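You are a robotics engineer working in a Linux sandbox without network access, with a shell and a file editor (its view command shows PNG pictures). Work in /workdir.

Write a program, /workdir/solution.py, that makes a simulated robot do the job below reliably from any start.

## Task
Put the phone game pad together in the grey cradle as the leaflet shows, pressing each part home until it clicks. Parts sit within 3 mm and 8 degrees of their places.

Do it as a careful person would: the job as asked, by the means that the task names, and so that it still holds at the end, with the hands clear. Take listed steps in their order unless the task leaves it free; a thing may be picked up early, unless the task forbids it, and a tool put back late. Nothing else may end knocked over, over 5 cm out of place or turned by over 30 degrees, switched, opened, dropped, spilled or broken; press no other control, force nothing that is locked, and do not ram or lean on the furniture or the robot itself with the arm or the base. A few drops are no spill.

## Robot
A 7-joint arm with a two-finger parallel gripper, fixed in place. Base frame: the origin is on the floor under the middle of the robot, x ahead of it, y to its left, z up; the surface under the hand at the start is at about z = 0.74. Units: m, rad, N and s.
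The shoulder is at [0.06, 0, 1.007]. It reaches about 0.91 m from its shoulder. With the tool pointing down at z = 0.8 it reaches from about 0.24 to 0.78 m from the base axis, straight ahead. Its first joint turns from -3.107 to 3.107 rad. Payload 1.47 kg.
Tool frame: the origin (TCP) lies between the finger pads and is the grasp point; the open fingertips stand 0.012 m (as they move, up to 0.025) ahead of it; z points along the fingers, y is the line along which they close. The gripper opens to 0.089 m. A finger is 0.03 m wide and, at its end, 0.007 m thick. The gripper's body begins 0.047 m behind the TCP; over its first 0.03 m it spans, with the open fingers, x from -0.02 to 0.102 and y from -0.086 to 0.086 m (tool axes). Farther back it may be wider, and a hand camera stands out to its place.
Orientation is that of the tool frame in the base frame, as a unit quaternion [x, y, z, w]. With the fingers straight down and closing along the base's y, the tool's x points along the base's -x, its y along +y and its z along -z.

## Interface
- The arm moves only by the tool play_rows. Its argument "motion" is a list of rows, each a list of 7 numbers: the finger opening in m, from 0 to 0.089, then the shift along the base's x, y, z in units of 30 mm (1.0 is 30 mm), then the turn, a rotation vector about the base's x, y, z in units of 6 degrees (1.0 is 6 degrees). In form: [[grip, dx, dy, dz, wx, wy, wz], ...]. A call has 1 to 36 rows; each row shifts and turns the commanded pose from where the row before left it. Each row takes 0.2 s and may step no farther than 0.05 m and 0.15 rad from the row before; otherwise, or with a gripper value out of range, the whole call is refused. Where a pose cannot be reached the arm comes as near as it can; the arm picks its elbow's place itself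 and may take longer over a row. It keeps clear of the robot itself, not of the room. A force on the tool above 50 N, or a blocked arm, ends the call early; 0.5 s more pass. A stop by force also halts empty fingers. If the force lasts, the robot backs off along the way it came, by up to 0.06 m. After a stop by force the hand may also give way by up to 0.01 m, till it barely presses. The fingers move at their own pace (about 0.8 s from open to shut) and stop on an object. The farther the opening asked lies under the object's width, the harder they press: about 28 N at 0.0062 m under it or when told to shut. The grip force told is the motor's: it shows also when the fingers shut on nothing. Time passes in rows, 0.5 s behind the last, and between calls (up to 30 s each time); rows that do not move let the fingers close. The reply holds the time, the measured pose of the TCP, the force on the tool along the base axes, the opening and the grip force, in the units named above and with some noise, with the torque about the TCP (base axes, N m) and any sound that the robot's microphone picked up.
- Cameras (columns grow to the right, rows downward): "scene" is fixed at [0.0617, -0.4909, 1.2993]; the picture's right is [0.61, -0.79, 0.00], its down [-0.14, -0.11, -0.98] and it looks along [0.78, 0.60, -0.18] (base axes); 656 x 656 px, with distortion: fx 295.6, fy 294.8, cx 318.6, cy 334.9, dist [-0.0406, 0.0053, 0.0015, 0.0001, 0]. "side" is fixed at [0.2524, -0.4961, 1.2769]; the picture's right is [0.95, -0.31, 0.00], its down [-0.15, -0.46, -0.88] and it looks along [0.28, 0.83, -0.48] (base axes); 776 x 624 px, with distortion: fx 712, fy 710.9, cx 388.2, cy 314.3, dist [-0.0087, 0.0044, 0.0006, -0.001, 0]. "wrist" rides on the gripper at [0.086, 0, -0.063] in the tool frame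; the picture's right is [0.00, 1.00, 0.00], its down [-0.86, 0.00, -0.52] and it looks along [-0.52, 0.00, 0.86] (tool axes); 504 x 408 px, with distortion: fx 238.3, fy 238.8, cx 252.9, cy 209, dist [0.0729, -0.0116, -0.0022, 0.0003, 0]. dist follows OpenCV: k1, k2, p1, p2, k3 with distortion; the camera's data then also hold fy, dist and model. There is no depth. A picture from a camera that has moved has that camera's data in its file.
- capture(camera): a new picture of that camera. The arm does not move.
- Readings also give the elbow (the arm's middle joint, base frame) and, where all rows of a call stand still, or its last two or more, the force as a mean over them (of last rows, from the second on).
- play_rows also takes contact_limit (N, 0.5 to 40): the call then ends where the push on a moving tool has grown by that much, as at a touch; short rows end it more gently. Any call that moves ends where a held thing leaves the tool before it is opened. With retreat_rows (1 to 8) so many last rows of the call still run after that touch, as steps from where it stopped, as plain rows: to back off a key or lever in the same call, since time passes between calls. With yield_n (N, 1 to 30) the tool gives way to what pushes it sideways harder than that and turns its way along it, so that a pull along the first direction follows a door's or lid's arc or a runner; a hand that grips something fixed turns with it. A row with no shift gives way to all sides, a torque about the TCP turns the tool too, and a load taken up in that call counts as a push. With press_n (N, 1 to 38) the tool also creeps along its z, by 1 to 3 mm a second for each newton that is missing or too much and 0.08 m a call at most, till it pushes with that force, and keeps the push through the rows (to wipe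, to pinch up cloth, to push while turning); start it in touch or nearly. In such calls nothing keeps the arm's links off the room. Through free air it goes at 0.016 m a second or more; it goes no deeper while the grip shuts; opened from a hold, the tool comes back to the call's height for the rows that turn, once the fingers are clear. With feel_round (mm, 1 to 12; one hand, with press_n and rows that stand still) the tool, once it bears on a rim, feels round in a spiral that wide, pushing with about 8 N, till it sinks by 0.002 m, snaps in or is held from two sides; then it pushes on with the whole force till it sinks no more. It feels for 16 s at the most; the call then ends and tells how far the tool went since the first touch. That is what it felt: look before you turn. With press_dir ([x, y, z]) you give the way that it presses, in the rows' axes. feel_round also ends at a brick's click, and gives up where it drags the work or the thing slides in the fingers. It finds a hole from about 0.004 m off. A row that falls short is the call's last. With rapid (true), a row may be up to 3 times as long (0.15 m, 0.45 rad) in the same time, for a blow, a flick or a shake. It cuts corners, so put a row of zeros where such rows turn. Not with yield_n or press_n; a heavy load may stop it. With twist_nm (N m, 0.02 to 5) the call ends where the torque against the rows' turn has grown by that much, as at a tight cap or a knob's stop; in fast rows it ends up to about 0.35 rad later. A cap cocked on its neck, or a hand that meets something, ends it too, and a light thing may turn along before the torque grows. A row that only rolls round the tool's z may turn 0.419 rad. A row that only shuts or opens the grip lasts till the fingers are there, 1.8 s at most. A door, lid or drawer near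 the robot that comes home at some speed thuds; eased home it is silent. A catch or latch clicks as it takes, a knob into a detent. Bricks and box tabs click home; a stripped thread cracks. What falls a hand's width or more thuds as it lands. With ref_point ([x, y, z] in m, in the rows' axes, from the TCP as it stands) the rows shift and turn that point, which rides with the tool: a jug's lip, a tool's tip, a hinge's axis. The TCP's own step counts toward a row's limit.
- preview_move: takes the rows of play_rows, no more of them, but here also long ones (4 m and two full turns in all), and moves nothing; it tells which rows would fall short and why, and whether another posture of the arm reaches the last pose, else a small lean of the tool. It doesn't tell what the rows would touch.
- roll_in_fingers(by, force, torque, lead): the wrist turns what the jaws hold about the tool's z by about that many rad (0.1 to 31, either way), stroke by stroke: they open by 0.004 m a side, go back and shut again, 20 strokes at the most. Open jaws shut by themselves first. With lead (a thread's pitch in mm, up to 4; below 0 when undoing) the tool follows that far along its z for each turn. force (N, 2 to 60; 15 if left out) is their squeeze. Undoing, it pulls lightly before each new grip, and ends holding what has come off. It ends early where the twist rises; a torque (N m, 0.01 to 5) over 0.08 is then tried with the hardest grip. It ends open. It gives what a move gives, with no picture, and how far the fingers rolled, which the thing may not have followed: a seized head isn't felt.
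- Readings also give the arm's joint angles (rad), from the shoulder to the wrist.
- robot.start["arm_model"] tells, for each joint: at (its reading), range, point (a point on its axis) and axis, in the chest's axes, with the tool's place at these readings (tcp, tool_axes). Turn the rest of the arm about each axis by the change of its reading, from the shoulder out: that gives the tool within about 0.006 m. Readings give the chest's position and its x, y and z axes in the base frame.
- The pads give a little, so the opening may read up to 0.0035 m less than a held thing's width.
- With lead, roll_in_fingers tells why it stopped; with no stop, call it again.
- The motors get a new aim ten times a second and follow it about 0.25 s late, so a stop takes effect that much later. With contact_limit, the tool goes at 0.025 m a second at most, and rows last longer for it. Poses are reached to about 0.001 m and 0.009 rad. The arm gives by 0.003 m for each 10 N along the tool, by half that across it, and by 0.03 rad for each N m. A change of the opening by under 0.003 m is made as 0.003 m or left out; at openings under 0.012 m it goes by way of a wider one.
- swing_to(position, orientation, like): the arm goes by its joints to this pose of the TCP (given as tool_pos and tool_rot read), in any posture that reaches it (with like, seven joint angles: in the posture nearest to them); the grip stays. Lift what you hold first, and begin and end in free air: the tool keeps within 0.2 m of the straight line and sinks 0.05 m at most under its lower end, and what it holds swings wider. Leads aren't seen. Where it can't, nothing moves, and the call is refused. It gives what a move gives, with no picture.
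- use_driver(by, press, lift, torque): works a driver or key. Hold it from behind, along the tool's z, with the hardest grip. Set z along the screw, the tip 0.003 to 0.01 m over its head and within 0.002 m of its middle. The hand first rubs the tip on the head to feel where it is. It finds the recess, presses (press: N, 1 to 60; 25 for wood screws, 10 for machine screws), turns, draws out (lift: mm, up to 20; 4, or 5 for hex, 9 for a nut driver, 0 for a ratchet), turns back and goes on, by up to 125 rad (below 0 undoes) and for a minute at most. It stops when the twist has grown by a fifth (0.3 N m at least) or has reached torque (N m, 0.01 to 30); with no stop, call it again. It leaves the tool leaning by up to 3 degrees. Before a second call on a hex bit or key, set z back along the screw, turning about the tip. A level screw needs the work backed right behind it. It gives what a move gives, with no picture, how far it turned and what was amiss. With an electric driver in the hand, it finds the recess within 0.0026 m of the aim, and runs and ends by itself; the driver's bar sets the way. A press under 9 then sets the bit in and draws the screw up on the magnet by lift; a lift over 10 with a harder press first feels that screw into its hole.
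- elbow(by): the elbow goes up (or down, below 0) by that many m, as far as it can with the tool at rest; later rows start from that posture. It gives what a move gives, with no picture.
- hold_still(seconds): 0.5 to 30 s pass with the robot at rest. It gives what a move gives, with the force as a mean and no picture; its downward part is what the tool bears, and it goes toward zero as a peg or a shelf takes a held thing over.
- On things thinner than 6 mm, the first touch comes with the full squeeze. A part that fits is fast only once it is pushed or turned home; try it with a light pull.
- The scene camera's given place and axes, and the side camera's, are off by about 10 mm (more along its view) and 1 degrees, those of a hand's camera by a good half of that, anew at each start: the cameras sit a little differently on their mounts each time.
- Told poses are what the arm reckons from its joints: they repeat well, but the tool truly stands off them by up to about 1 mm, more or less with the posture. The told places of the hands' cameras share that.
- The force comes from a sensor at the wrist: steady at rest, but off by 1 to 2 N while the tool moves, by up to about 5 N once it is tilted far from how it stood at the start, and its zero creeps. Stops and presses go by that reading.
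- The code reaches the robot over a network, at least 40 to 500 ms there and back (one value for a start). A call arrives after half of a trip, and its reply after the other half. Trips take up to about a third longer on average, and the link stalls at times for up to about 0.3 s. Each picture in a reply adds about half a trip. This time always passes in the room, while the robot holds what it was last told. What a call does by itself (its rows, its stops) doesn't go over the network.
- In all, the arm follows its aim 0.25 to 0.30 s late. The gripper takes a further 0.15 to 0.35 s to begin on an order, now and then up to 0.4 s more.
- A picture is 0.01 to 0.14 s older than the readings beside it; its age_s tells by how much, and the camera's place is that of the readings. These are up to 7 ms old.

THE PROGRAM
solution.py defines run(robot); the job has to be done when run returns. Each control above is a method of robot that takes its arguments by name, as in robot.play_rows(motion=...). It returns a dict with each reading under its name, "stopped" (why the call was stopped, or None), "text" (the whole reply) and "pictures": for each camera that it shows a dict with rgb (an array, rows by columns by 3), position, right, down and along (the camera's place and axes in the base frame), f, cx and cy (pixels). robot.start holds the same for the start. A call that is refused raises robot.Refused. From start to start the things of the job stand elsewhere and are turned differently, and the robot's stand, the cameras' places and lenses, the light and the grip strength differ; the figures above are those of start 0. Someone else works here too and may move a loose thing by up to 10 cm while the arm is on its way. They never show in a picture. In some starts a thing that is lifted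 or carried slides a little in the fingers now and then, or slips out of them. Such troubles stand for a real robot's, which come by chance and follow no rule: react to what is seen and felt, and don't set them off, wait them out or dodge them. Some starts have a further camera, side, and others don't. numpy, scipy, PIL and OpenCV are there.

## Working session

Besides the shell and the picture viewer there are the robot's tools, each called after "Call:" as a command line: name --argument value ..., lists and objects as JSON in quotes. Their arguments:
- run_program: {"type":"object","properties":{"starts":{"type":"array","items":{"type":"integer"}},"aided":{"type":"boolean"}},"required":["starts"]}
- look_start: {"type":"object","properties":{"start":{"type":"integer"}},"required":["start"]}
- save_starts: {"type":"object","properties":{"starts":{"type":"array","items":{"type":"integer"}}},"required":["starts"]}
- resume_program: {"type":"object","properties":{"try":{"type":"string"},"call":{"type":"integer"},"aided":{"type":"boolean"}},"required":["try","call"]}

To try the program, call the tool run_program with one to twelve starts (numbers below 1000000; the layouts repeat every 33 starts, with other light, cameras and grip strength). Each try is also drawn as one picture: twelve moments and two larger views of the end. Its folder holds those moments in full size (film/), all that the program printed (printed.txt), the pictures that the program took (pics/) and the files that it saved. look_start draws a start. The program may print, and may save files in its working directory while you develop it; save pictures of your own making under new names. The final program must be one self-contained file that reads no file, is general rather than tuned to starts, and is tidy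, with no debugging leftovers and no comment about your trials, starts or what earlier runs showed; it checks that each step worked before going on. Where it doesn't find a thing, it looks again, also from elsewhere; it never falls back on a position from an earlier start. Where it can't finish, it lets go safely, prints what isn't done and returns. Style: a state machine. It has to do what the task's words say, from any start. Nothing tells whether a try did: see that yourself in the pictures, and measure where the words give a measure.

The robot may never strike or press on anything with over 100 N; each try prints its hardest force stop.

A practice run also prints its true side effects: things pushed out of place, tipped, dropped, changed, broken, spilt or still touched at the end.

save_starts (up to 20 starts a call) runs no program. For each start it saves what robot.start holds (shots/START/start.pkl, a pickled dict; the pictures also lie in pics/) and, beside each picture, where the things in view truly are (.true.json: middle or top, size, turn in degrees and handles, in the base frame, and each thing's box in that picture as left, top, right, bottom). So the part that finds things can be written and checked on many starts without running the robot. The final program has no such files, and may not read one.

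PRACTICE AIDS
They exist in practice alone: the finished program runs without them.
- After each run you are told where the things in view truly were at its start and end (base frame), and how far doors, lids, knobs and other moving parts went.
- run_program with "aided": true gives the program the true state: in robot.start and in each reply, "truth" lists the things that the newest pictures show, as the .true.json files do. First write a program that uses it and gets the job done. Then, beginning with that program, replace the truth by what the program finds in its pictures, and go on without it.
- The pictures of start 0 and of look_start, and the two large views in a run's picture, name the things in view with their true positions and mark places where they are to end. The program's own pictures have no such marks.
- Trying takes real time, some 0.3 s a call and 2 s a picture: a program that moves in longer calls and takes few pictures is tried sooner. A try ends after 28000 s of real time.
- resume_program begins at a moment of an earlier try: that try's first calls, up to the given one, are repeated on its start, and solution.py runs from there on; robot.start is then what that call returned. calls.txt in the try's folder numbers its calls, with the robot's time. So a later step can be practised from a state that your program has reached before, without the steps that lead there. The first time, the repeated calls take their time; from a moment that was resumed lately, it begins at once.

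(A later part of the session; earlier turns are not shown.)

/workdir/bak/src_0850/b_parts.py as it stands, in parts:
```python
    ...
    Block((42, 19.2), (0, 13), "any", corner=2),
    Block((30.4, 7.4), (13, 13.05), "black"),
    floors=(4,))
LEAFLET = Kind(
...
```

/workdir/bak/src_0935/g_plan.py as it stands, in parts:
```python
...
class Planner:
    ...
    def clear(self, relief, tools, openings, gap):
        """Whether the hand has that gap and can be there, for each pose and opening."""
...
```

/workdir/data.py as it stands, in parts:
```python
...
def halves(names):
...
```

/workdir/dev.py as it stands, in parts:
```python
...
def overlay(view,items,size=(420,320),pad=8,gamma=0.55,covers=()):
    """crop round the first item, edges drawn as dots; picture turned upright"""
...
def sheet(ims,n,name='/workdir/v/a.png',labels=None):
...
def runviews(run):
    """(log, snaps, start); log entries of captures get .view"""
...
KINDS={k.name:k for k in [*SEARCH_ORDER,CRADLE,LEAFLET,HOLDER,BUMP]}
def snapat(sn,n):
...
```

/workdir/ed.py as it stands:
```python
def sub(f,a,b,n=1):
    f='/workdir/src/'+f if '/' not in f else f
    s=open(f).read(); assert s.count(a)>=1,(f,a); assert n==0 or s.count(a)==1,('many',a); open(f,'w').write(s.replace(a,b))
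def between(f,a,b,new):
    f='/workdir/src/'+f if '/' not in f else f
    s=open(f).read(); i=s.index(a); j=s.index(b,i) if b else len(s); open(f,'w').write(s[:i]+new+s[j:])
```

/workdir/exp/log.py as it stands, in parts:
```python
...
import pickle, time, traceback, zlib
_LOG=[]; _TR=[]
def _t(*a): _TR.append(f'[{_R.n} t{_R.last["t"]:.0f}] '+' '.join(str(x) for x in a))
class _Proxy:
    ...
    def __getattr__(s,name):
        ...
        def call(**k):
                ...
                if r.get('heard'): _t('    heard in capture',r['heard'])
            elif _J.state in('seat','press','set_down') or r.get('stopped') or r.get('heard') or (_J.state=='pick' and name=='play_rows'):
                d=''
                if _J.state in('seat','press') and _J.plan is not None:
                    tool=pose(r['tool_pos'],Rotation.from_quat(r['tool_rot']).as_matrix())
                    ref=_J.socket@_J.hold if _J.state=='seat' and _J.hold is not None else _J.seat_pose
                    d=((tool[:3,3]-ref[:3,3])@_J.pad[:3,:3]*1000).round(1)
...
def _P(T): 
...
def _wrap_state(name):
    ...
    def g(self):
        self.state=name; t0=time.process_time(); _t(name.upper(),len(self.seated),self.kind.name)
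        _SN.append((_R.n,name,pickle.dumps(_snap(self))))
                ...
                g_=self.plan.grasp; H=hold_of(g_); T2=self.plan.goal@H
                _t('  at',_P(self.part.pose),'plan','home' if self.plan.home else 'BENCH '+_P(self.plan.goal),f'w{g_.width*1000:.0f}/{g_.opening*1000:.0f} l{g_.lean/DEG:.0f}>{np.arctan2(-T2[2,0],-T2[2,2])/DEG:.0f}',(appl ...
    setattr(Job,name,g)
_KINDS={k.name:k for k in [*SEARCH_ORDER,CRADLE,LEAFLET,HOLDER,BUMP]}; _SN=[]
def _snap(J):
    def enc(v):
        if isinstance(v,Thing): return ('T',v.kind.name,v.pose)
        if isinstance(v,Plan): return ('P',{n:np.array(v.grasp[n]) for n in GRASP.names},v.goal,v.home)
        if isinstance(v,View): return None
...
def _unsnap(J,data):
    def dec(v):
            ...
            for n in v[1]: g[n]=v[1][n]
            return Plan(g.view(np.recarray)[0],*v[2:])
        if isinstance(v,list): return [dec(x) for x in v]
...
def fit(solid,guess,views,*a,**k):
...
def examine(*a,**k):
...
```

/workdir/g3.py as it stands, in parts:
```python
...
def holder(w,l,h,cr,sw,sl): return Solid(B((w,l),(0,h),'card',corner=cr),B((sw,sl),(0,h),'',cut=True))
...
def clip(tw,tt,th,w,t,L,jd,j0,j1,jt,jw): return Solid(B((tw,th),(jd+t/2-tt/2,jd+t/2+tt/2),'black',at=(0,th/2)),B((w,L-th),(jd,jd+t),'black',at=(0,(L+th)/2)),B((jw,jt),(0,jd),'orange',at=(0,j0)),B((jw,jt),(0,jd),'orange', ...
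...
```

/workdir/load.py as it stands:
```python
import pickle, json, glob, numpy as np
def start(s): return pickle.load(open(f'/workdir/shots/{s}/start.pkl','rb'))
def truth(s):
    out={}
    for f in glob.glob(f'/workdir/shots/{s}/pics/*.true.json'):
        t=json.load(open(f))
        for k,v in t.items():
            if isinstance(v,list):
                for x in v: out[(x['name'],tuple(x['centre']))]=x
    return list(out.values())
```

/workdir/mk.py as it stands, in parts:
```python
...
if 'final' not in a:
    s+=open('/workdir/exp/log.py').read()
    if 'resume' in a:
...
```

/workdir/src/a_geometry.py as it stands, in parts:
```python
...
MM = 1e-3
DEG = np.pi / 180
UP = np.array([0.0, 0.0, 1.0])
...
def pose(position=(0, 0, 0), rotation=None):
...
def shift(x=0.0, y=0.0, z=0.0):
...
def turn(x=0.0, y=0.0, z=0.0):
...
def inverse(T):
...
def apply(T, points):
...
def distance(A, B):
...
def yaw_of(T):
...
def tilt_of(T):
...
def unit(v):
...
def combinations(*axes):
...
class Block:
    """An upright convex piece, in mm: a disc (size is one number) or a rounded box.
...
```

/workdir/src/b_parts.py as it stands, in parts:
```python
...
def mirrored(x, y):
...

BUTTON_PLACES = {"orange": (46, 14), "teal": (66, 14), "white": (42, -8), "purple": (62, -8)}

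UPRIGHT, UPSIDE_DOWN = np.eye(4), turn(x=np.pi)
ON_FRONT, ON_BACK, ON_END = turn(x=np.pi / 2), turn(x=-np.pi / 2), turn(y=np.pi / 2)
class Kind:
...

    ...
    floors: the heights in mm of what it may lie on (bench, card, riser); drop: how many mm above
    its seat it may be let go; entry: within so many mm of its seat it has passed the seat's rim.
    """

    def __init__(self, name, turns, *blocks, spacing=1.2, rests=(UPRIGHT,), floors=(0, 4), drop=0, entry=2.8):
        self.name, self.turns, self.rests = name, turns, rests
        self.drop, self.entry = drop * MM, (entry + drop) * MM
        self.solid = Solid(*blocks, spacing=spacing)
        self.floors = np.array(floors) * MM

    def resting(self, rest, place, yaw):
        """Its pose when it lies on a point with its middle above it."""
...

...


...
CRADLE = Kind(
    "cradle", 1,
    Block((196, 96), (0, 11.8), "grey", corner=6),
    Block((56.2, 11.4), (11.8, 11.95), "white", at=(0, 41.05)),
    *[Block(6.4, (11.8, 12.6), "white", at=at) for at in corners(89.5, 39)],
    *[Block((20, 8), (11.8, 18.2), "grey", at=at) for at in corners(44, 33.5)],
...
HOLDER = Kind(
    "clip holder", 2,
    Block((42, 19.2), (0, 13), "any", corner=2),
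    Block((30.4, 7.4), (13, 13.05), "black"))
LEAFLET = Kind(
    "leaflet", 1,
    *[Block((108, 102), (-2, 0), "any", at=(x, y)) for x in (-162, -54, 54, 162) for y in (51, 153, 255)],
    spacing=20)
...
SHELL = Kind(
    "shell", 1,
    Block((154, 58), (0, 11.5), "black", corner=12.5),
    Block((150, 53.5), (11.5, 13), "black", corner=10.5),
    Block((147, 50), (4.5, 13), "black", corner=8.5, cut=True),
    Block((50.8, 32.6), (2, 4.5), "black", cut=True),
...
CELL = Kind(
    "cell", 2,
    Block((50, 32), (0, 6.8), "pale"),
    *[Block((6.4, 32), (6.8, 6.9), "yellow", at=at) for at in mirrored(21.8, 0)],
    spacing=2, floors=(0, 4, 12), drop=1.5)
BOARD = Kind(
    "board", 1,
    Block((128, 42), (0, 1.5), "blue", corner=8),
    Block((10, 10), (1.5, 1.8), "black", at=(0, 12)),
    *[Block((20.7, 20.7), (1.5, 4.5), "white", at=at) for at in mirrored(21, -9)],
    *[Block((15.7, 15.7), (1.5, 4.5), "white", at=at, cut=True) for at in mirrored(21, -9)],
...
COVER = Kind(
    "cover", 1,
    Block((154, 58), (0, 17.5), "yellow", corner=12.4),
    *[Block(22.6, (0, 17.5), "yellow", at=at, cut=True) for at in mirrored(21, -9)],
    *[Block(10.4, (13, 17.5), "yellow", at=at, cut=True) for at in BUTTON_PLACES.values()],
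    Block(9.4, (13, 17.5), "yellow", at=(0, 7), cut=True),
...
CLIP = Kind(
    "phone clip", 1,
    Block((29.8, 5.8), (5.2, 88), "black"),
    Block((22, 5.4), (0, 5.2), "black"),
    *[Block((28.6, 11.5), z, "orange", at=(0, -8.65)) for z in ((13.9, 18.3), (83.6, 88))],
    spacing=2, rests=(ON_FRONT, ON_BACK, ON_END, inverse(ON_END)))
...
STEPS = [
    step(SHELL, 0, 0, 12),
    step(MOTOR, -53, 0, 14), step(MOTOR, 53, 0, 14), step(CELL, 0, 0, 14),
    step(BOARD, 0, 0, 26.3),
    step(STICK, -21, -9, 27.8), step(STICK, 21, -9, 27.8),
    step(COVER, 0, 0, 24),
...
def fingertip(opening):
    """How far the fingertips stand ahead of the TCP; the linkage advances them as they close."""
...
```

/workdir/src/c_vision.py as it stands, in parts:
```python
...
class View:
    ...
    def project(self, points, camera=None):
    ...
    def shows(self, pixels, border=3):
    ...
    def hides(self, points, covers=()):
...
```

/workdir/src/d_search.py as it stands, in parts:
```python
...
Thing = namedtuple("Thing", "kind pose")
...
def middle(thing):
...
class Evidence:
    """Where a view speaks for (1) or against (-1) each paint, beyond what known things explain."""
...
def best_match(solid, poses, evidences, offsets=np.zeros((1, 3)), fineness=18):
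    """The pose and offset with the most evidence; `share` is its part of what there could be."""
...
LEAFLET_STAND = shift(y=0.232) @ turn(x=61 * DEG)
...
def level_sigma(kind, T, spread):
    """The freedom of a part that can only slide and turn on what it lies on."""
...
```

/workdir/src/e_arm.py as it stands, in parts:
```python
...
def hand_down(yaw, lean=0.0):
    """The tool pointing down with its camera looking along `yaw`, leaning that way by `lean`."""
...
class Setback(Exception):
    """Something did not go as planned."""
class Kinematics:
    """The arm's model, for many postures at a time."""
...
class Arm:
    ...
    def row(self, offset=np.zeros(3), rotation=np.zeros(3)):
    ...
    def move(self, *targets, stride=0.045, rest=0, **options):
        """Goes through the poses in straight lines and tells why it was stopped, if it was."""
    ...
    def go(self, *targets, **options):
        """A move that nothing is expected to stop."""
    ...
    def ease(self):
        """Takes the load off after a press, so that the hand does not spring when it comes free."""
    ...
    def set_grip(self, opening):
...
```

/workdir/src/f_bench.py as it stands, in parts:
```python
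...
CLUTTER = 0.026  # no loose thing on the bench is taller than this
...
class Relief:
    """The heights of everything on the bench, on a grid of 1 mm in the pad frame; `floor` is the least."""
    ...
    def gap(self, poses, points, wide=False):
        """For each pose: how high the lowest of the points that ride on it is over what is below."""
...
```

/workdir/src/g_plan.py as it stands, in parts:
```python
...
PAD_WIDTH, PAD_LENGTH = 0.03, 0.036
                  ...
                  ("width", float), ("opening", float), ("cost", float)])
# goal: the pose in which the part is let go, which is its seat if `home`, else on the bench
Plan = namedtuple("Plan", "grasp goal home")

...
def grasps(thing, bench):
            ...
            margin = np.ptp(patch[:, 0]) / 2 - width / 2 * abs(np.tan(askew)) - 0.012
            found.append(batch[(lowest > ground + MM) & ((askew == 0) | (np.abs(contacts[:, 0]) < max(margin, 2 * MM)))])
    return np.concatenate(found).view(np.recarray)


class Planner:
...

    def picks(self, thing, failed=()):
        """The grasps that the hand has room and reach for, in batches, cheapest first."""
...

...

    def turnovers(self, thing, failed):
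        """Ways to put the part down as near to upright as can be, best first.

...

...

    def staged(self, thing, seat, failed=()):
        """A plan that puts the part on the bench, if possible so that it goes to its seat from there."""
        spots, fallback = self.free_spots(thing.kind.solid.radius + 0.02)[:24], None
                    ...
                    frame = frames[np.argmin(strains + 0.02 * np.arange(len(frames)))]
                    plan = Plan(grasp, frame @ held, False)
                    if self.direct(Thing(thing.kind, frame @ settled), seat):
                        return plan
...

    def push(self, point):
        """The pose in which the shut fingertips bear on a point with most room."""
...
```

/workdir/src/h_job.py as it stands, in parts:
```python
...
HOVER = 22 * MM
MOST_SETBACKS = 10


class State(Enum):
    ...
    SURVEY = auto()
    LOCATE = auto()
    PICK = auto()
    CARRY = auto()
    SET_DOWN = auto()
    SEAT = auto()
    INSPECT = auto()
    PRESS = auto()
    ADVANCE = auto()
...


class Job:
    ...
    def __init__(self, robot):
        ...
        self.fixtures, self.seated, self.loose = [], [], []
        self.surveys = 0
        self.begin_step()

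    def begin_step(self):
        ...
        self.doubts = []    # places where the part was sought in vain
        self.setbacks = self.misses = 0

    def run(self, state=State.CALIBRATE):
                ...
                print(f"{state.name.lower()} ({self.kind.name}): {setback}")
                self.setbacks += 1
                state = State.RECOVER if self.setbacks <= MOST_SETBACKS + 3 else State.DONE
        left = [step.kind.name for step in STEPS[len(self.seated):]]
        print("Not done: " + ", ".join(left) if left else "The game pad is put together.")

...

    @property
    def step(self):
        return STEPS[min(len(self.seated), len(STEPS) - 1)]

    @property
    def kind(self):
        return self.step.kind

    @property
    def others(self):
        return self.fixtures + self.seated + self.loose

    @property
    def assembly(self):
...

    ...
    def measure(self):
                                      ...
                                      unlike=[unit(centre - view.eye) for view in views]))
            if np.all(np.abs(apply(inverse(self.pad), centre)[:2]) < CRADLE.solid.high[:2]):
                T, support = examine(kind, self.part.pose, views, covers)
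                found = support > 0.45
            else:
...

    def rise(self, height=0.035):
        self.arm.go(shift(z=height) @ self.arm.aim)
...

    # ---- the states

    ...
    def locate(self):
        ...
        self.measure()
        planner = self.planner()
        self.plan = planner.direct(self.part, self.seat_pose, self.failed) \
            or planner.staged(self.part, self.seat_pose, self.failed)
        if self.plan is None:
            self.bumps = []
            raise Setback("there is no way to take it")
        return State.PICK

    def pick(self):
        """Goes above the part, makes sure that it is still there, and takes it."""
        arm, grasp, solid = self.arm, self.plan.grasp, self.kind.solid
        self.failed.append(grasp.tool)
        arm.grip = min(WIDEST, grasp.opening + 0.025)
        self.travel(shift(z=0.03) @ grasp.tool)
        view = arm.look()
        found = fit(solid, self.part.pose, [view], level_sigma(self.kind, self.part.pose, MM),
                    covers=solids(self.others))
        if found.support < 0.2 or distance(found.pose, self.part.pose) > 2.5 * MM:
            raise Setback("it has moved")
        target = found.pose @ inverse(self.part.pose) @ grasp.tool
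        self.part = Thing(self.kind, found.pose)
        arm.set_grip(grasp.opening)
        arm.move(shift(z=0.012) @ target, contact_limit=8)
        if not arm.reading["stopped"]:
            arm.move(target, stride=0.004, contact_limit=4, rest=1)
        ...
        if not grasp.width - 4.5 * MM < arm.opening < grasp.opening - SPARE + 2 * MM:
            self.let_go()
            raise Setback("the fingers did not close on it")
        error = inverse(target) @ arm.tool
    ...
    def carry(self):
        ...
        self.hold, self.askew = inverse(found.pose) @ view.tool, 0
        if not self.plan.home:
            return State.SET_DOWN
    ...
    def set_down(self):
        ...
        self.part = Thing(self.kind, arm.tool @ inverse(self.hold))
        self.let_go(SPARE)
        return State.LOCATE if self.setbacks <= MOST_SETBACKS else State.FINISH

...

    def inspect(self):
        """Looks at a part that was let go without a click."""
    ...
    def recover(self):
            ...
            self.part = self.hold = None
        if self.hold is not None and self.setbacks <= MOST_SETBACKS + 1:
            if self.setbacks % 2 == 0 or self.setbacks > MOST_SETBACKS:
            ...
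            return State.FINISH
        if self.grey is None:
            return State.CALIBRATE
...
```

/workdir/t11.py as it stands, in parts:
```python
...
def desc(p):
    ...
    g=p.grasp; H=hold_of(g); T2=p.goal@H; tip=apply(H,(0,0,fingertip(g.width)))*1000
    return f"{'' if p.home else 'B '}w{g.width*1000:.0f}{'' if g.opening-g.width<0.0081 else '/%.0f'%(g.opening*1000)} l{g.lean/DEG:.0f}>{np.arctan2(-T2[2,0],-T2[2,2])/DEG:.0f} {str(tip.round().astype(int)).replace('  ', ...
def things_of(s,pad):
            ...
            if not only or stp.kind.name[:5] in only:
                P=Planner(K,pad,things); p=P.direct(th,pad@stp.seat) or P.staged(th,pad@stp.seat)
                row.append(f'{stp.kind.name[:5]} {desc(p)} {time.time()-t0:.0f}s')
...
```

View /workdir/v/a.png

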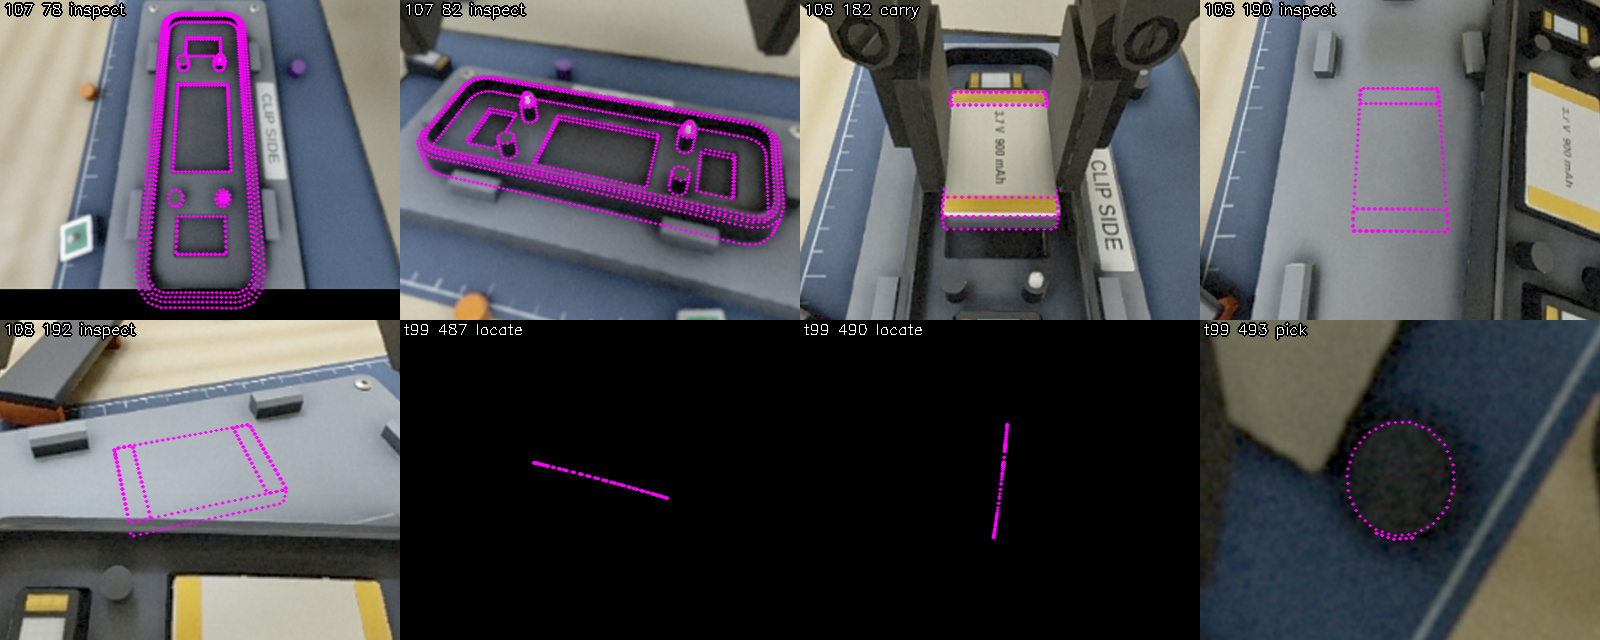

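```bash
cd /workdir && cat lg.py | head -20; OMP_NUM_THREADS=1 python lg.py 021_start108 183 190 | cut -c1-220
```

```text
"""lg.py RUN from to [name]: raw replies"""
import os,sys; os.environ['OMP_NUM_THREADS']='1'
exec(open('/workdir/data.py').read())
log,sn,st=runviews(sys.argv[1]); J=snapat(sn,int(sys.argv[2])+1); nm=sys.argv[4] if len(sys.argv)>4 else J.kind.name; P=inverse(J.pad)
for e in log:
    if int(sys.argv[2])<=e['n']<=int(sys.argv[3]):
        r=e['reply']; tr=[((apply(P,t['centre'])*1000).round().astype(int).tolist(),round(t['yaw']-yaw_of(J.pad)/DEG),t['tilt']) for t in r.get('truth') or [] if nm.split()[-1 if 'butt' not in nm else 0] in t['name']]
        print(e['n'],e['state'][:4],e['name'][:4],e['args'].get('motion',''),*([r['opening'],r['gripper_force'],(np.array(r['contact_force'])@J.pad[:3,:3]).round(1),(apply(P,r['tool_pos'])*1000).round(1),(r['stopped'] or '')[:50],r.get('heard','')] if 'opening' in r else []),tr)
183 seat play 1 0.032 28.1 [ 0.3 -0.3 -0.3] [ 1.  -0.4 60.9]   [([1, 0, 36], 0, 0)]
184 seat play 12 0.032 28.3 [ 0.1 -0.3  0.4] [ 0.2 -0.1 42.9] stopped in row 11: the force on the tool changed b  [([0, 0, 18], 0, 0)]
185 seat play 5 0.032 28.1 [ 0.3 -1.3  4.5] [-0.   0.4 42.8]   [([0, 1, 18], 0, 0)]
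186 seat play 7 0.032 27.8 [ 0.4 -1.1  2.3] [ 0.6 -0.4 42.8]   [([1, 0, 18], 0, 0)]
187 seat play 1 0.0328 0.2 [ 0.1 -0.4  1.5] [ 0.7 -0.3 42.7]   [([1, 0, 18], 0, 0)]
188 seat play 1 0.0352 0.1 [ 0.2 -0.5 -1.1] [ 1.2 -0.3 76.3]   [([-1, 0, 47], 0, 4)]
189 insp play 4 0.0888 0.1 [ 0.2 -0.4 -0.3] [-48.1  -0.5  94.9]   [([-3, 59, 20], -14, 18)]
190 insp capt  [([-3, 59, 20], -14, 18)]
```

```bash
cd /workdir && cat > t31.py <<'E'
exec(open('t11.py').read().split("only=[")[0])
for s in range(33):
    pad=PADS[s]; pad=shift(*pad[:2,3],0.74)@turn(z=yaw_of(pad)); K=Kinematics(start(s)); seat=pad@STEPS[-1].seat; row=[]
    for lean in (28,33):
        zs=np.array([30,45,60,75])
        T=np.array([seat@shift(z=z*MM)@hand_down(-np.pi/2,lean*DEG)@shift(z=-0.02) for z in zs])
        T2=np.array([seat@shift(z=z*MM)@hand_down(np.pi/2,-lean*DEG)@shift(z=-0.02) for z in zs])
        row.append(''.join('x' if a else '.' for a in (K.strains(T)+K.strains(shift(z=0.03)@T))<np.inf)+'/'+''.join('x' if a else '.' for a in (K.strains(T2)+K.strains(shift(z=0.03)@T2))<np.inf))
    print(s,apply(inverse(pad),K.shoulder)[:2].round(2),*row,end=' | ' if s%3<2 else '\n')
E
OMP_NUM_THREADS=1 python t31.py; grep -h "fit \['clip holder" runs/021_start{99,100,104,107,108,130}/trace.txt | awk '{print $NF}' | head -60 | tr '\n' ' '; W=700 ./tr.sh 021_start104 490 | tail -14;  W=700 ./tr.sh 021_start100 490 | tail -6
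```

```text
0 [ 0.35 -0.49] ..../.... ..../.... | 1 [ 0.21 -0.5 ] xxxx/xxxx ..../.... | 2 [ 0.12 -0.49] xxxx/.... xxxx/....
3 [ 0.02 -0.49] xxxx/.... xxxx/.... | 4 [ 0.22 -0.52] ..../.... ..../.... | 5 [ 0.01 -0.44] xxxx/.... xxxx/....
6 [ 0.28 -0.52] ..../.... ..../.... | 7 [ 0.17 -0.54] ..../.... ..../.... | 8 [ 0.28 -0.48] xxxx/xxxx ..../....
9 [ 0.32 -0.49] ..../.... ..../.... | 10 [ 0.13 -0.46] xxxx/.... xxxx/.... | 11 [ 0.23 -0.48] xxxx/xxxx xxx./xxx.
12 [ 0.17 -0.49] xxxx/xxxx xxxx/xxxx | 13 [ 0.15 -0.54] ..../.... ..../.... | 14 [ 0.25 -0.51] ..../.... ..../....
15 [ 0.2  -0.52] x.../x... ..../.... | 16 [ 0.02 -0.49] xxxx/.... xxxx/.... | 17 [ 0.21 -0.49] xxxx/xxxx xxx./xxx.
18 [-0.01 -0.52] xxxx/.... xx../.... | 19 [-0.1  -0.46] xxxx/.... xxxx/.... | 20 [ 0.11 -0.53] xxxx/.... ..../....
21 [ 0.23 -0.61] ..../.... ..../.... | 22 [-0.04 -0.61] ..../.... ..../.... | 23 [ 0.09 -0.5 ] xxxx/.... xxxx/....
24 [ 0.16 -0.5 ] xxxx/xxxx xxx./xxx. | 25 [ 0.2 -0.5] xxxx/xxxx ..../.... | 26 [ 0.27 -0.49] xxx./xxx. ..../....
27 [ 0.29 -0.48] xxxx/xxxx ..../.... | 28 [ 0.14 -0.54] ..../.... ..../.... | 29 [ 0.02 -0.48] xxxx/.... xxxx/....
30 [ 0.11 -0.49] xxxx/.... xxxx/.... | 31 [ 0.12 -0.49] xxxx/.... xxxx/.... | 32 [ 0.22 -0.51] xx../xx.. ..../....
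0.13 0.14 0.13 0.86 0.64 0.61 0.22 0.19 0.2 0.94 0.66 0.64 0.12 0.13 0.14 0.96 0.69 0.66 0.08 0.11 0.11 0.73 0.97 0.97 0.15 0.15 0.14 0.73 0.95 0.95 0.12 0.11 0.11 0.71 0.96 0.72 0.22 0.22 0.22 0.91 0.91 0.68 0.15 0.13 0.14 0.7 0.93 0.96 0.13 0.13 0.12 0.96 0.96 0.71 0.25 0.19 0.21 0.68 0.9 0.67  | refine [-94.8 65.9 0.2] y90.1 t0.0 1.48 | fit thumb cap [-0.03 -0.06 0. ] [-0. -0. -0.] 0.75 | at [-94.9 65.8 0. ] y90.1 t0.0 plan home w19/27 l0>0 [0. 0. 9.6] cpu3
[493] PICK 15 thumb cap | fit thumb cap [0.22 -0.26 -0. ] [0. -0. -0.] 0.52
[500] CARRY 15 thumb cap | fit thumb cap [-0.21 0.25 0. ] [-0. 0. 0.] 0.43 | fit thumb cap [0.02 0.2 -0.23] [0. -0. 0.1] 0.43 | fit cradle [0.28 0.01 -0. ] [0. -0. 0.] 0.81 | fit cover [-0.29 -0.1 0. ] [-0. 0. -0.1] 0.65
[503] SEAT 15 thumb cap | c2 [0.1 -0.3 3.6] F [0.7 -0.2 0.3] LIM  | p5 [0.1 0.4 0.9] F [0.1 -0. 4. ] | p10 [0.2 0.6 0.7] F [0. -1.1 9. ] | p16 [-0.2 0.8 -0.3] F [0.4 -1.6 13.6] snap | p1 [0. -1. 0.2] F [0.1 1.6 0.5] 
[511] ADVANCE 15 thumb cap
[511] LOCATE 16 phone clip | refine [131. -138.5 14.3] y30.4 t90.0 1.67 | fit phone clip [0.01 0. -0. ] [0. -0. 0.] 0.89 | at [131. -138.5 14.4] y30.4 t90.0 plan home w30/38 l-57>33 [-0. 4.3 31.8] cpu8
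[522] PICK 16 phone clip | fit phone clip [-0.37 -0.59 -0. ] [0. -0. 0.1] 0.77
[533] CARRY 16 phone clip | fit phone clip [-0.07 -0.24 -0. ] [0. -0. 0.7] 0.82 | fit phone clip [-0.14 -0.04 -0.2 ] [1.2 0. -0.2] 0.86 | fit cradle [0.79 -0.01 -0. ] [-0. 0. -0.2] 0.73 | fit cover [-0.49 -0.34 0. ] [-0. 0. -0.1] 0.81
[538] SEAT 16 phone clip | c2 [0.2 -0.3 3.6] F [0. -0.5 0.4] LIM  | p5 [0.4 -0.1 1.4] F [0.4 -0.1 5.9] | p10 [0.4 0.2 1.2] F [-0.6 -1.6 11.6] | p16 [-0.1 0.5 0.2] F [-0.7 -0.7 14.6] snap | p1 [0.1 -0.6 0.8] F [-0.5 -0.4 1.4] 
[546] ADVANCE 16 phone clip
[546] FINISH 17 phone clip

[505] PICK 16 phone clip | fit phone clip [-0.07 -0.25 0. ] [0. 0. 0.2] 0.66
[514] CARRY 16 phone clip | fit phone clip [0.31 0.08 -0. ] [-0. -0. -0.5] 0.49 | fit phone clip [-0.1 -0. 0.27] [-0.8 -0. 0. ] 0.58 | fit cradle [-0.01 0.64 -0. ] [0. 0. 0.] 0.64 | fit cover [0.21 -0.12 0. ] [-0. -0. -0.] 0.9
[519] SEAT 16 phone clip | c2 [-0.2 0.5 4.5] F [-0.3 0.9 0.1] LIM  | p5 [-0.6 0.5 2.2] F [-0.1 0.8 4.3] | p10 [-0.5 1. 1.9] F [-0.9 0.9 10.5] | p16 [0. 2.2 0.3] F [1. 1.3 15.1] snap | p1 [0.1 1.3 1.1] F [-1.2 0.9 1.3] 
[527] ADVANCE 16 phone clip
[527] FINISH 17 phone clip
```

```bash
cd /workdir && cat > t32.py <<'E'
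exec(open('data.py').read())
ims=[];labs=[]
for run in ('021_start100','021_start104','020_start82','021_start108'):
    log,sn,st=runviews(run); J=snapat(sn,100); H=[t for t in J.fixtures if t.kind is HOLDER][0]
    print(run,(apply(inverse(J.pad),H.pose[:3,3])*1000).round(1),(yaw_of(H.pose)-yaw_of(J.pad))/DEG)
    V=[e['view'] for e in log if 'view' in e and e['n']>40]; c=middle(H)
    V=[v for v in V if v.shows(v.project(apply(H.pose,HOLDER.solid.hull)),5).all() and not v.hides(apply(H.pose,HOLDER.solid.hull)).any()]
    for v in sorted(V,key=lambda v:np.linalg.norm(v.eye-c))[:3]:
        ims.append(overlay(v,[(HOLDER.solid,H.pose)],size=(500,330),pad=8,gamma=0.45)); labs.append(f'{run[-3:]} {v.n} {np.linalg.norm(v.eye-c):.2f}')
sheet(ims,3,labels=labs)
E
OMP_NUM_THREADS=1 python t32.py
```

```text
021_start100 [282.2 -27.2   4. ] 0.0663497866266784
021_start104 [281.9 -27.7   4. ] 0.3445709948162172
020_start82 [287.3 -86.5   4. ] 17.33017402072797
021_start108 [282.1 -28.4   3.9] 0.04316257407517825
```

View /workdir/v/a.png

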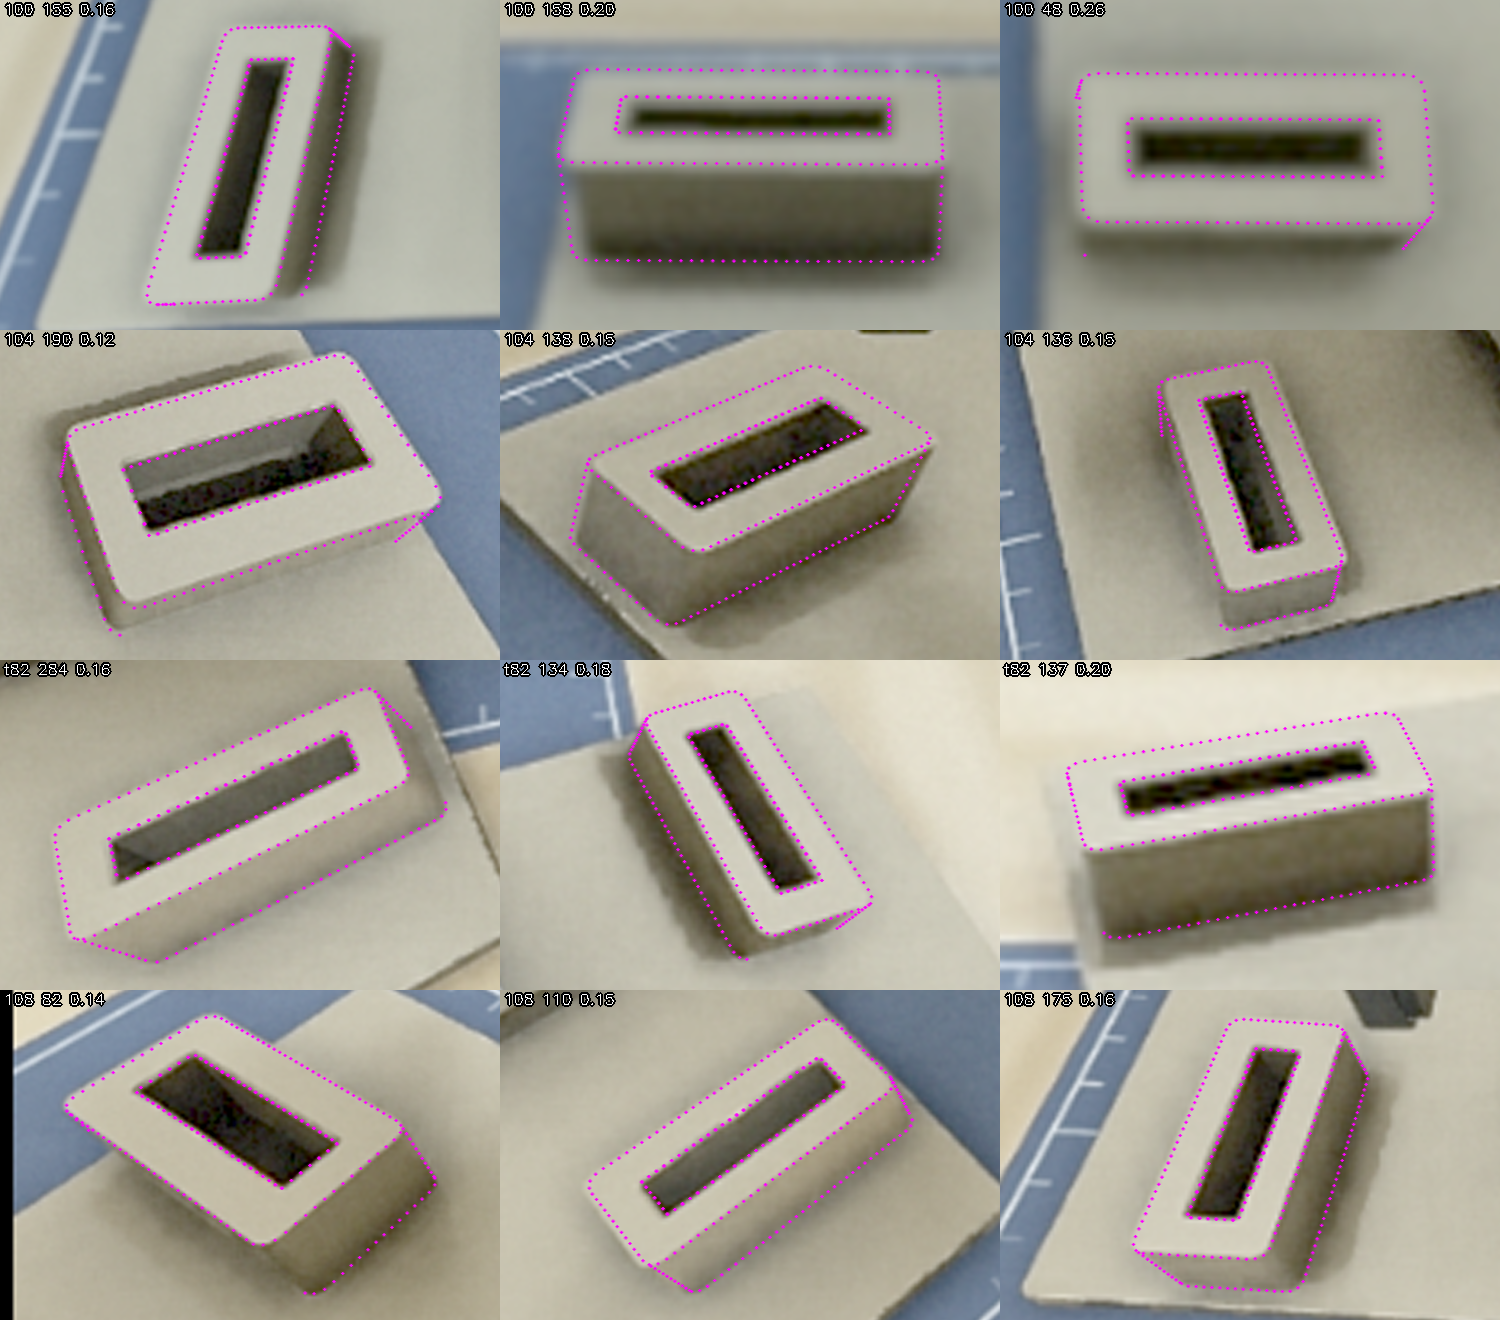

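```bash
cd /workdir && cp -r src bak/src_2050 && python - <<'E'
from ed import *
# ---- parts
sub('b_parts.py','''    its seat it may be let go; entry: within so many mm of its seat it has passed the seat's rim.
    """

    def __init__(self, name, turns, *blocks, spacing=1.2, rests=(UPRIGHT,), floors=(0, 4), drop=0, entry=2.8):
        self.name, self.turns, self.rests = name, turns, rests
        self.drop, self.entry = drop * MM, (entry + drop) * MM
''','''    its seat it may be let go; release: by how many mm the fingers may open there.
    """

    def __init__(self, name, turns, *blocks, spacing=1.2, rests=(UPRIGHT,), floors=(0, 4), drop=0, release=3):
        self.name, self.turns, self.rests = name, turns, rests
        self.drop, self.release = drop * MM, release * MM
''')
sub('b_parts.py','floors=(0, 4, 12), drop=1.5)','floors=(0, 4, 12), drop=1.5, release=1.6)')
sub('b_parts.py','''    Block((30.4, 7.4), (13, 13.05), "black"))''','''    Block((30.4, 7.4), (13, 13.05), "black"),
    floors=(4,))''')
# ---- planner
sub('g_plan.py','''# goal: the pose in which the part is let go, which is its seat if `home`, else on the bench
Plan = namedtuple("Plan", "grasp goal home")''','''# goal: the pose in which the part is let go; berth: the fixture that it then is in, None for the bench
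Plan = namedtuple("Plan", "grasp goal berth")''')
sub('g_plan.py','(lowest > ground + MM)','(lowest > ground + 0.7 * MM)')
between('g_plan.py','    def picks(','    def turnovers','''    def picks(self, thing, failed=(), steepest=np.pi):
        """The grasps that the hand has room and reach for, in batches, cheapest first.

        The hand is to lean by no more than `steepest` once the part is upright.
        """
        relief, hull = Relief(self.pad, self.others + [thing]), thing.kind.solid.hull
        found = grasps(thing, self.pad[2, 3])
        found = found[-hold_of(found)[:, 2, 2] >= np.cos(steepest)]
        for tool in failed:
            found.cost += np.abs(found.tool - tool).max((1, 2)) < 0.1
        found = found[np.argsort(found.cost)]
        room = min(0, self.relief.gap([thing.pose], hull)[0]) - 3 * MM
        for first in range(0, len(found), 2000):
            batch = found[first:first + 2000]
            batch = batch[self.relief.gap(batch.part, hull) > room]
            batch.cost += self.strains(relief, batch.tool, batch.opening, 0.5 * MM)
            if (batch.cost < np.inf).any():
                yield batch[np.argsort(batch.cost)][:np.sum(batch.cost < np.inf)]

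    def direct(self, thing, berths, failed=()):
        """A plan that takes the part straight to the first of the berths that it can, if any."""
        kind = thing.kind
        for grasps_at_hand in self.picks(thing, failed, (63 if kind is BOARD else 34) * DEG):
            for berth in berths:
                ways = 2 if berth.kind is HOLDER else kind.turns or 4
                goals = np.array([berth.pose @ turn(z=2 * np.pi * way / ways) for way in range(ways)])
                batch, ends = np.repeat(grasps_at_hand, ways), np.tile(goals, (len(grasps_at_hand), 1, 1))
                tools = ends @ hold_of(batch)
                costs = batch.cost + 0.5 * np.arccos(-tools[:, 2, 2].clip(-1, 1)) \\
                    + 0.1 * np.abs(tools[:, :3, 1] @ self.pad[:3, 0]) \\
                    + self.strains(self.relief, tools, batch.width + 0.5 * MM, MM - kind.drop)
                if costs.min() < np.inf:
                    return Plan(batch[costs.argmin()], ends[costs.argmin()], berth.kind)
        return None

''')
sub('g_plan.py','''    def staged(self, thing, seat, failed=()):
        """A plan that puts the part on the bench, if possible so that it goes to its seat from there."""''','''    def staged(self, thing, berths, failed=()):
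        """A plan that puts the part on the bench, if possible so that it goes to a berth from there."""''')
sub('g_plan.py','Plan(grasp, frame @ held, False)','Plan(grasp, frame @ held, None)')
sub('g_plan.py','frame @ settled), seat)','frame @ settled), berths)')
sub('g_plan.py','''    def push(self, point):''','''    def tug(self, thing):
        """A pose that sets a corner of the shut fingertips in a hollow of a big part, and a pull.

        The pull draws the part toward the robot; the board only as far as it stays on its riser.
        """
        solid, shoulder = thing.kind.solid, self.kinematics.shoulder
        hollows = apply(thing.pose, [(x * MM, y * MM, solid.high[2]) for x, y in STICK_PLACES])
        hollow = min(hollows, key=lambda point: np.linalg.norm(point - shoulder))
        inward = unit((shoulder - hollow) * (1, 1, 0))
        tools = np.array([shift(*hollow) @ hand_down(np.arctan2(inward[1], inward[0]) + aside, lean)
                          @ shift(x=-PAD_WIDTH / 2, z=-fingertip(0))
                          for lean, aside in combinations((-35, -45), (0, -15, 15, -30, 30)) * DEG])
        strains = self.strains(self.relief, tools, np.zeros(len(tools)), 0)
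        limit = np.array((25, 9, 0) if thing.kind is BOARD else (60, 60, 0)) * MM
        pull = thing.pose[:3, :3] @ np.clip(0.06 * inward @ thing.pose[:3, :3], -limit, limit) * (1, 1, 0)
        shares = np.linspace(0.1, 1, 10)
        free = self.relief.gap([shift(*share * pull) @ thing.pose for share in shares], solid.skin, wide=True) > -2 * MM
        if strains.min() == np.inf or not free[0]:
            raise Setback("it is out of reach")
        return tools[strains.argmin()], pull * shares[np.logical_and.accumulate(free)][-1]

    def push(self, point):''')
sub('b_parts.py','''BUTTON_PLACES = {''','''STICK_PLACES = mirrored(21, -9)
BUTTON_PLACES = {''')
sub('b_parts.py','for at in mirrored(21, -9)]','for at in STICK_PLACES]',0)
# ---- job
sub('h_job.py','''MOST_SETBACKS = 10
''','''MOST_SETBACKS = 8  # in one step; the whole job may have three times as many
MOST_DETOURS = 3   # so often a part may be moved elsewhere than to its seat before that counts as a setback
''')
sub('h_job.py','''    LOCATE = auto()
    PICK = auto()
    CARRY = auto()
    SET_DOWN = auto()
''','''    LOCATE = auto()
    DRAW_NEAR = auto()
    PICK = auto()
    CARRY = auto()
    SET_DOWN = auto()
    STAND_UP = auto()
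''')
sub('h_job.py','''        self.surveys = 0
''','''        self.surveys = self.all_setbacks = 0
''')
sub('h_job.py','self.setbacks = self.misses = 0','self.setbacks = self.misses = self.detours = 0')
sub('h_job.py','''                self.setbacks += 1
                state = State.RECOVER if self.setbacks <= MOST_SETBACKS + 3 else State.DONE
''','''                self.setbacks += 1
                self.all_setbacks += 1
                state = State.RECOVER if self.patience > -4 else State.DONE
''')
sub('h_job.py','''    @property
    def latched(self):''','''    @property
    def berths(self):
        """Where the part may be put: in its seat, and the lying clip also in its holder."""
        stands = self.kind is CLIP and tilt_of(self.part.pose) > 45 * DEG
        return [Thing(CRADLE, self.seat_pose)] + [thing for thing in self.fixtures if stands and thing.kind is HOLDER]

    @property
    def patience(self):
        """How many more setbacks are borne."""
        return min(MOST_SETBACKS - self.setbacks, 3 * MOST_SETBACKS - self.all_setbacks)

    @property
    def latched(self):''')
sub('h_job.py','''            if np.all(np.abs(apply(inverse(self.pad), centre)[:2]) < CRADLE.solid.high[:2]):
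                T, support = examine(kind, self.part.pose, views, covers)
                found = support > 0.45''','''            if np.all(np.abs(apply(inverse(self.pad), centre)[:2]) < CRADLE.solid.high[:2]) \\
                    or centre[2] > bench + CLUTTER:
                T, support = examine(kind, self.part.pose, views, covers)
                found = support > 0.3''')
between('h_job.py','    def rise(','    # ---- the states','''    def insert(self, depth):
        """Lowers the part into its socket, feeling for it if need be; tells whether it came within that depth."""
        arm, target = self.arm, self.socket @ self.hold

        def entered():
            offset = arm.tool[:3, 3] - target[:3, 3]
            return self.latched or (-3 * MM < offset[2] < depth and np.linalg.norm(offset[:2]) < 3.5 * MM)

        arm.sounds.clear()
        arm.go(shift(z=HOVER - 2 * MM) @ target)
        arm.move(shift(z=-0.004) @ target, stride=0.002, contact_limit=2)
        self.push_home([5])
        if not entered():
            arm.press(10, feel_round=2.5)
        return entered()

    def conclude(self, went_in, spare):
        """Lets go of a part that went in, and draws back one that did not."""
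        self.arm.ease()
        if not self.holding():
            raise Setback("it slipped out of the fingers")
        if not went_in:
            self.misses += 1
            self.rise(HOVER)
            raise Setback("it did not go in")
        self.let_go(spare)

    def rise(self, height=0.035):
        self.arm.go(shift(z=height) @ self.arm.aim)

    def let_go(self, spare):
        if self.hold is not None:
            self.part, self.hold = Thing(self.kind, self.arm.tool @ inverse(self.hold)), None
        self.arm.set_grip(max(self.arm.opening, self.plan.grasp.width) + spare)
        self.rise(0.07 if self.kind is CLIP else 0.035)

    def end_detour(self):
        self.detours += 1
        if self.detours > MOST_DETOURS or self.patience < 0:
            raise Setback("it has not got to its seat")
        return State.LOCATE

''')
between('h_job.py','''        planner = self.planner()
        self.plan = planner.direct''','''    def pick(self)''','''        planner = self.planner()
        self.plan = planner.direct(self.part, self.berths, self.failed)
        if self.plan is None and self.kind is not BOARD:
            self.plan = planner.staged(self.part, self.berths, self.failed)
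        if self.plan:
            return State.PICK
        if self.kind in (SHELL, BOARD, COVER) and not self.bumps:
            return State.DRAW_NEAR
        self.bumps = []
        raise Setback("there is no way to take it")

    def draw_near(self):
        """Draws a big part that lies too far off toward the robot with the shut fingertips."""
        arm = self.arm
        target, pull = self.planner().tug(self.part)
        arm.grip = 0
        self.travel(shift(z=0.015) @ target)
        if arm.move(shift(z=-self.kind.solid.high[2]) @ target, stride=0.002, contact_limit=2):
            arm.move(shift(z=-0.5 * MM) @ arm.aim, shift(*pull - 0.5 * MM * UP) @ arm.aim, stride=0.004, contact_limit=15)
            self.part = Thing(self.kind, shift(*(arm.tool - target)[:2, 3]) @ self.part.pose)
        self.rise()
        return self.end_detour()

''')
sub('h_job.py','''        if found.support < 0.2 or distance(found.pose, self.part.pose) > 2.5 * MM:
            raise Setback("it has moved")
''','''        if found.support < 0.2 or distance(found.pose, self.part.pose) > 2.5 * MM:
            found = best_match(solid, [self.part.pose], [Evidence(view, self.grey, self.others)])
            if found.share < 0.3 and self.setbacks < 2:
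                raise Setback("it has moved")
''')
sub('h_job.py','''            self.let_go()
            raise Setback("the fingers did not close on it")''','''            self.let_go(SPARE)
            raise Setback("the fingers did not close on it")''')
between('h_job.py','''        if not self.plan.home:''','''    def inspect(self)''','''        covers = [(self.kind.solid, found.pose)]
        if self.plan.berth is CRADLE:
            way_round = pose(rotation=(inverse(self.seat_pose) @ self.plan.goal)[:3, :3])
            self.socket = self.sight_seat(view, covers) @ way_round
            return State.SEAT
        if self.plan.berth is HOLDER:
            self.socket = fit(HOLDER.solid, self.plan.goal, [view], level_sigma(HOLDER, self.plan.goal, MM),
                              reaches=(4, 3, 2, 1.5), covers=covers).pose
            return State.STAND_UP
        return State.SET_DOWN

    def set_down(self):
        """Lowers the part until it touches the bench and lets it go there."""
        self.arm.move(shift(z=-0.008) @ self.plan.goal @ self.hold, stride=0.003, contact_limit=2)
        self.let_go(SPARE)
        return self.end_detour()

    def stand_up(self):
        """Stands the clip in its holder, where it can be taken from above."""
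        self.conclude(self.insert(5 * MM + self.misses * MM), SPARE)
        return self.end_detour()

    def seat(self):
        """Lowers the part into its seat and presses it until it clicks."""
        kind = self.kind
        went_in = self.insert(kind.drop + (2.8 + 0.8 * min(self.misses, 2)) * MM)
        if went_in and kind is not SHELL and not kind.drop:
            self.push_home([10, 16, 24])
        self.conclude(went_in, kind.release)
        return State.ADVANCE if self.latched else State.INSPECT

''')
between('h_job.py','''        if self.hold is not None and self.setbacks <= MOST''','''        if self.grey is None:''','''        if self.hold is not None and self.patience > -2:
            if self.setbacks % 2 == 0 or self.patience < 0:
                self.plan = Plan(self.plan.grasp, self.origin @ inverse(self.hold), None)
            return State.CARRY
        if self.patience < 0:
            return State.FINISH
''')
sub('h_job.py','''            self.let_go()
        arm.move(shift(z=0.08)''','''            self.let_go(SPARE)
        arm.move(shift(z=0.08)''')
# ---- dev log
sub('/workdir/exp/log.py',"'plan','home' if self.plan.home else 'BENCH '+_P(self.plan.goal)","'plan','home' if self.plan.berth is CRADLE else ('HOLDER ' if self.plan.berth else 'BENCH ')+_P(self.plan.goal)")
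sub('/workdir/exp/log.py',"v.goal,v.home)","v.goal,v.berth and v.berth.name)")
sub('/workdir/exp/log.py',"return Plan(g.view(np.recarray)[0],*v[2:])","return Plan(g.view(np.recarray)[0],v[2],CRADLE if v[3] is True else _KINDS.get(v[3]))")
sub('/workdir/data.py',"return Plan(g.view(np.recarray)[0],*v[2:])","return Plan(g.view(np.recarray)[0],v[2],CRADLE if v[3] is True else KINDS.get(v[3]))")
sub('/workdir/exp/log.py',"_J.state in('seat','press','set_down') or","_J.state in('seat','press','set_down','stand_up','draw_near') or")
sub('/workdir/exp/log.py',"if _J.state in('seat','press') and _J.plan is not None:","if _J.state in('seat','press','stand_up') and _J.plan is not None:")
sub('/workdir/exp/log.py',"if _J.state=='seat' and _J.hold","if _J.state!='press' and _J.hold")
sub('/workdir/exp/log.py',"        self.state=name; t0=time.process_time();","        if _R.n-globals().get('RESUME_N',0)>MAX_CALLS or time.process_time()>MAX_CPU or len(self.seated)>=STOP_AT: print('watchdog',name,len(self.seated)); return State.DONE\n        self.state=name; t0=time.process_time();")
sub('/workdir/exp/log.py',"_LOG=[]; _TR=[]","_LOG=[]; _TR=[]; MAX_CALLS=800; MAX_CPU=600; STOP_AT=99")
sub('/workdir/t11.py',"{'' if p.home else 'B '}","{'' if p.berth is CRADLE else 'H ' if p.berth else 'B '}")
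sub('/workdir/t11.py',"p=P.direct(th,pad@stp.seat) or P.staged(th,pad@stp.seat)","B=[Thing(CRADLE,pad@stp.seat)]; p=P.direct(th,B) or P.staged(th,B)")
E
grep -n "entry\b" src/*.py | grep -v lambda
cat > t33.py <<'E'
"""clip chains for all layouts"""
exec(open('t11.py').read().split("only=[")[0])
for s in map(int,halves([str(k) for k in range(33) if k!=5])):
    pad=PADS[s]; pad=shift(*pad[:2,3],0.74)@turn(z=yaw_of(pad)); K=Kinematics(start(s))
    cell=[t for t in things_of(s,pad) if t.kind is CELL][0]; c=cell.pose if np.cos(yaw_of(cell.pose)-yaw_of(pad))>0 else cell.pose@turn(z=np.pi)
    H=Thing(HOLDER,c@shift(0.009,-0.0685,-0.008)@turn(z=-3.5*DEG))
    others=[Thing(CRADLE,pad),H,Thing(LEAFLET,pad@LEAFLET_STAND)]+[Thing(x.kind,pad@x.seat) for x in STEPS[:-1]]
    P=Planner(K,pad,others); rng=np.random.default_rng(s); th=Thing(CLIP,CLIP.resting(ON_FRONT,apply(pad,(rng.uniform(-0.3,0.2),-0.14,0)),rng.uniform(0,6.3))); row=[]
    for k in range(4):
        t0=time.process_time(); B=[Thing(CRADLE,pad@STEPS[-1].seat)]+[H]*(tilt_of(th.pose)>1); p=P.direct(th,B) or P.staged(th,B)
        row.append(f'{desc(p)} {time.process_time()-t0:.0f}s')
        if p is None or p.berth is CRADLE: break
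        th=Thing(CLIP,p.goal)
    print(s,' | '.join(row),flush=True)
E
time OMP_NUM_THREADS=1 python t33.py | sed 's/  */ /g; s/w30 //g'
```

```text
Traceback (most recent call last):
 File "/workdir/t33.py", line 11, in <module>
 row.append(f'{desc(p)} {time.process_time()-t0:.0f}s')
 ~~~~^^^
 File "<string>", line 8, in desc
AttributeError: 'Plan' object has no attribute 'home'
Traceback (most recent call last):
 File "/workdir/t33.py", line 11, in <module>
 row.append(f'{desc(p)} {time.process_time()-t0:.0f}s')
 ~~~~^^^
 File "<string>", line 8, in desc
AttributeError: 'Plan' object has no attribute 'home'Traceback (most recent call last):
  File "<stdin>", line 260, in <module>
  File "/workdir/ed.py", line 3, in sub
    s=open(f).read(); assert s.count(a)>=1,(f,a); assert n==0 or s.count(a)==1,('many',a); open(f,'w').write(s.replace(a,b))
                             ^^^^^^^^^^^^^
AssertionError: ('/workdir/data.py', 'return Plan(g.view(np.recarray)[0],*v[2:])')

real	0m2.847s
user	0m3.809s
sys	0m0.571s
```

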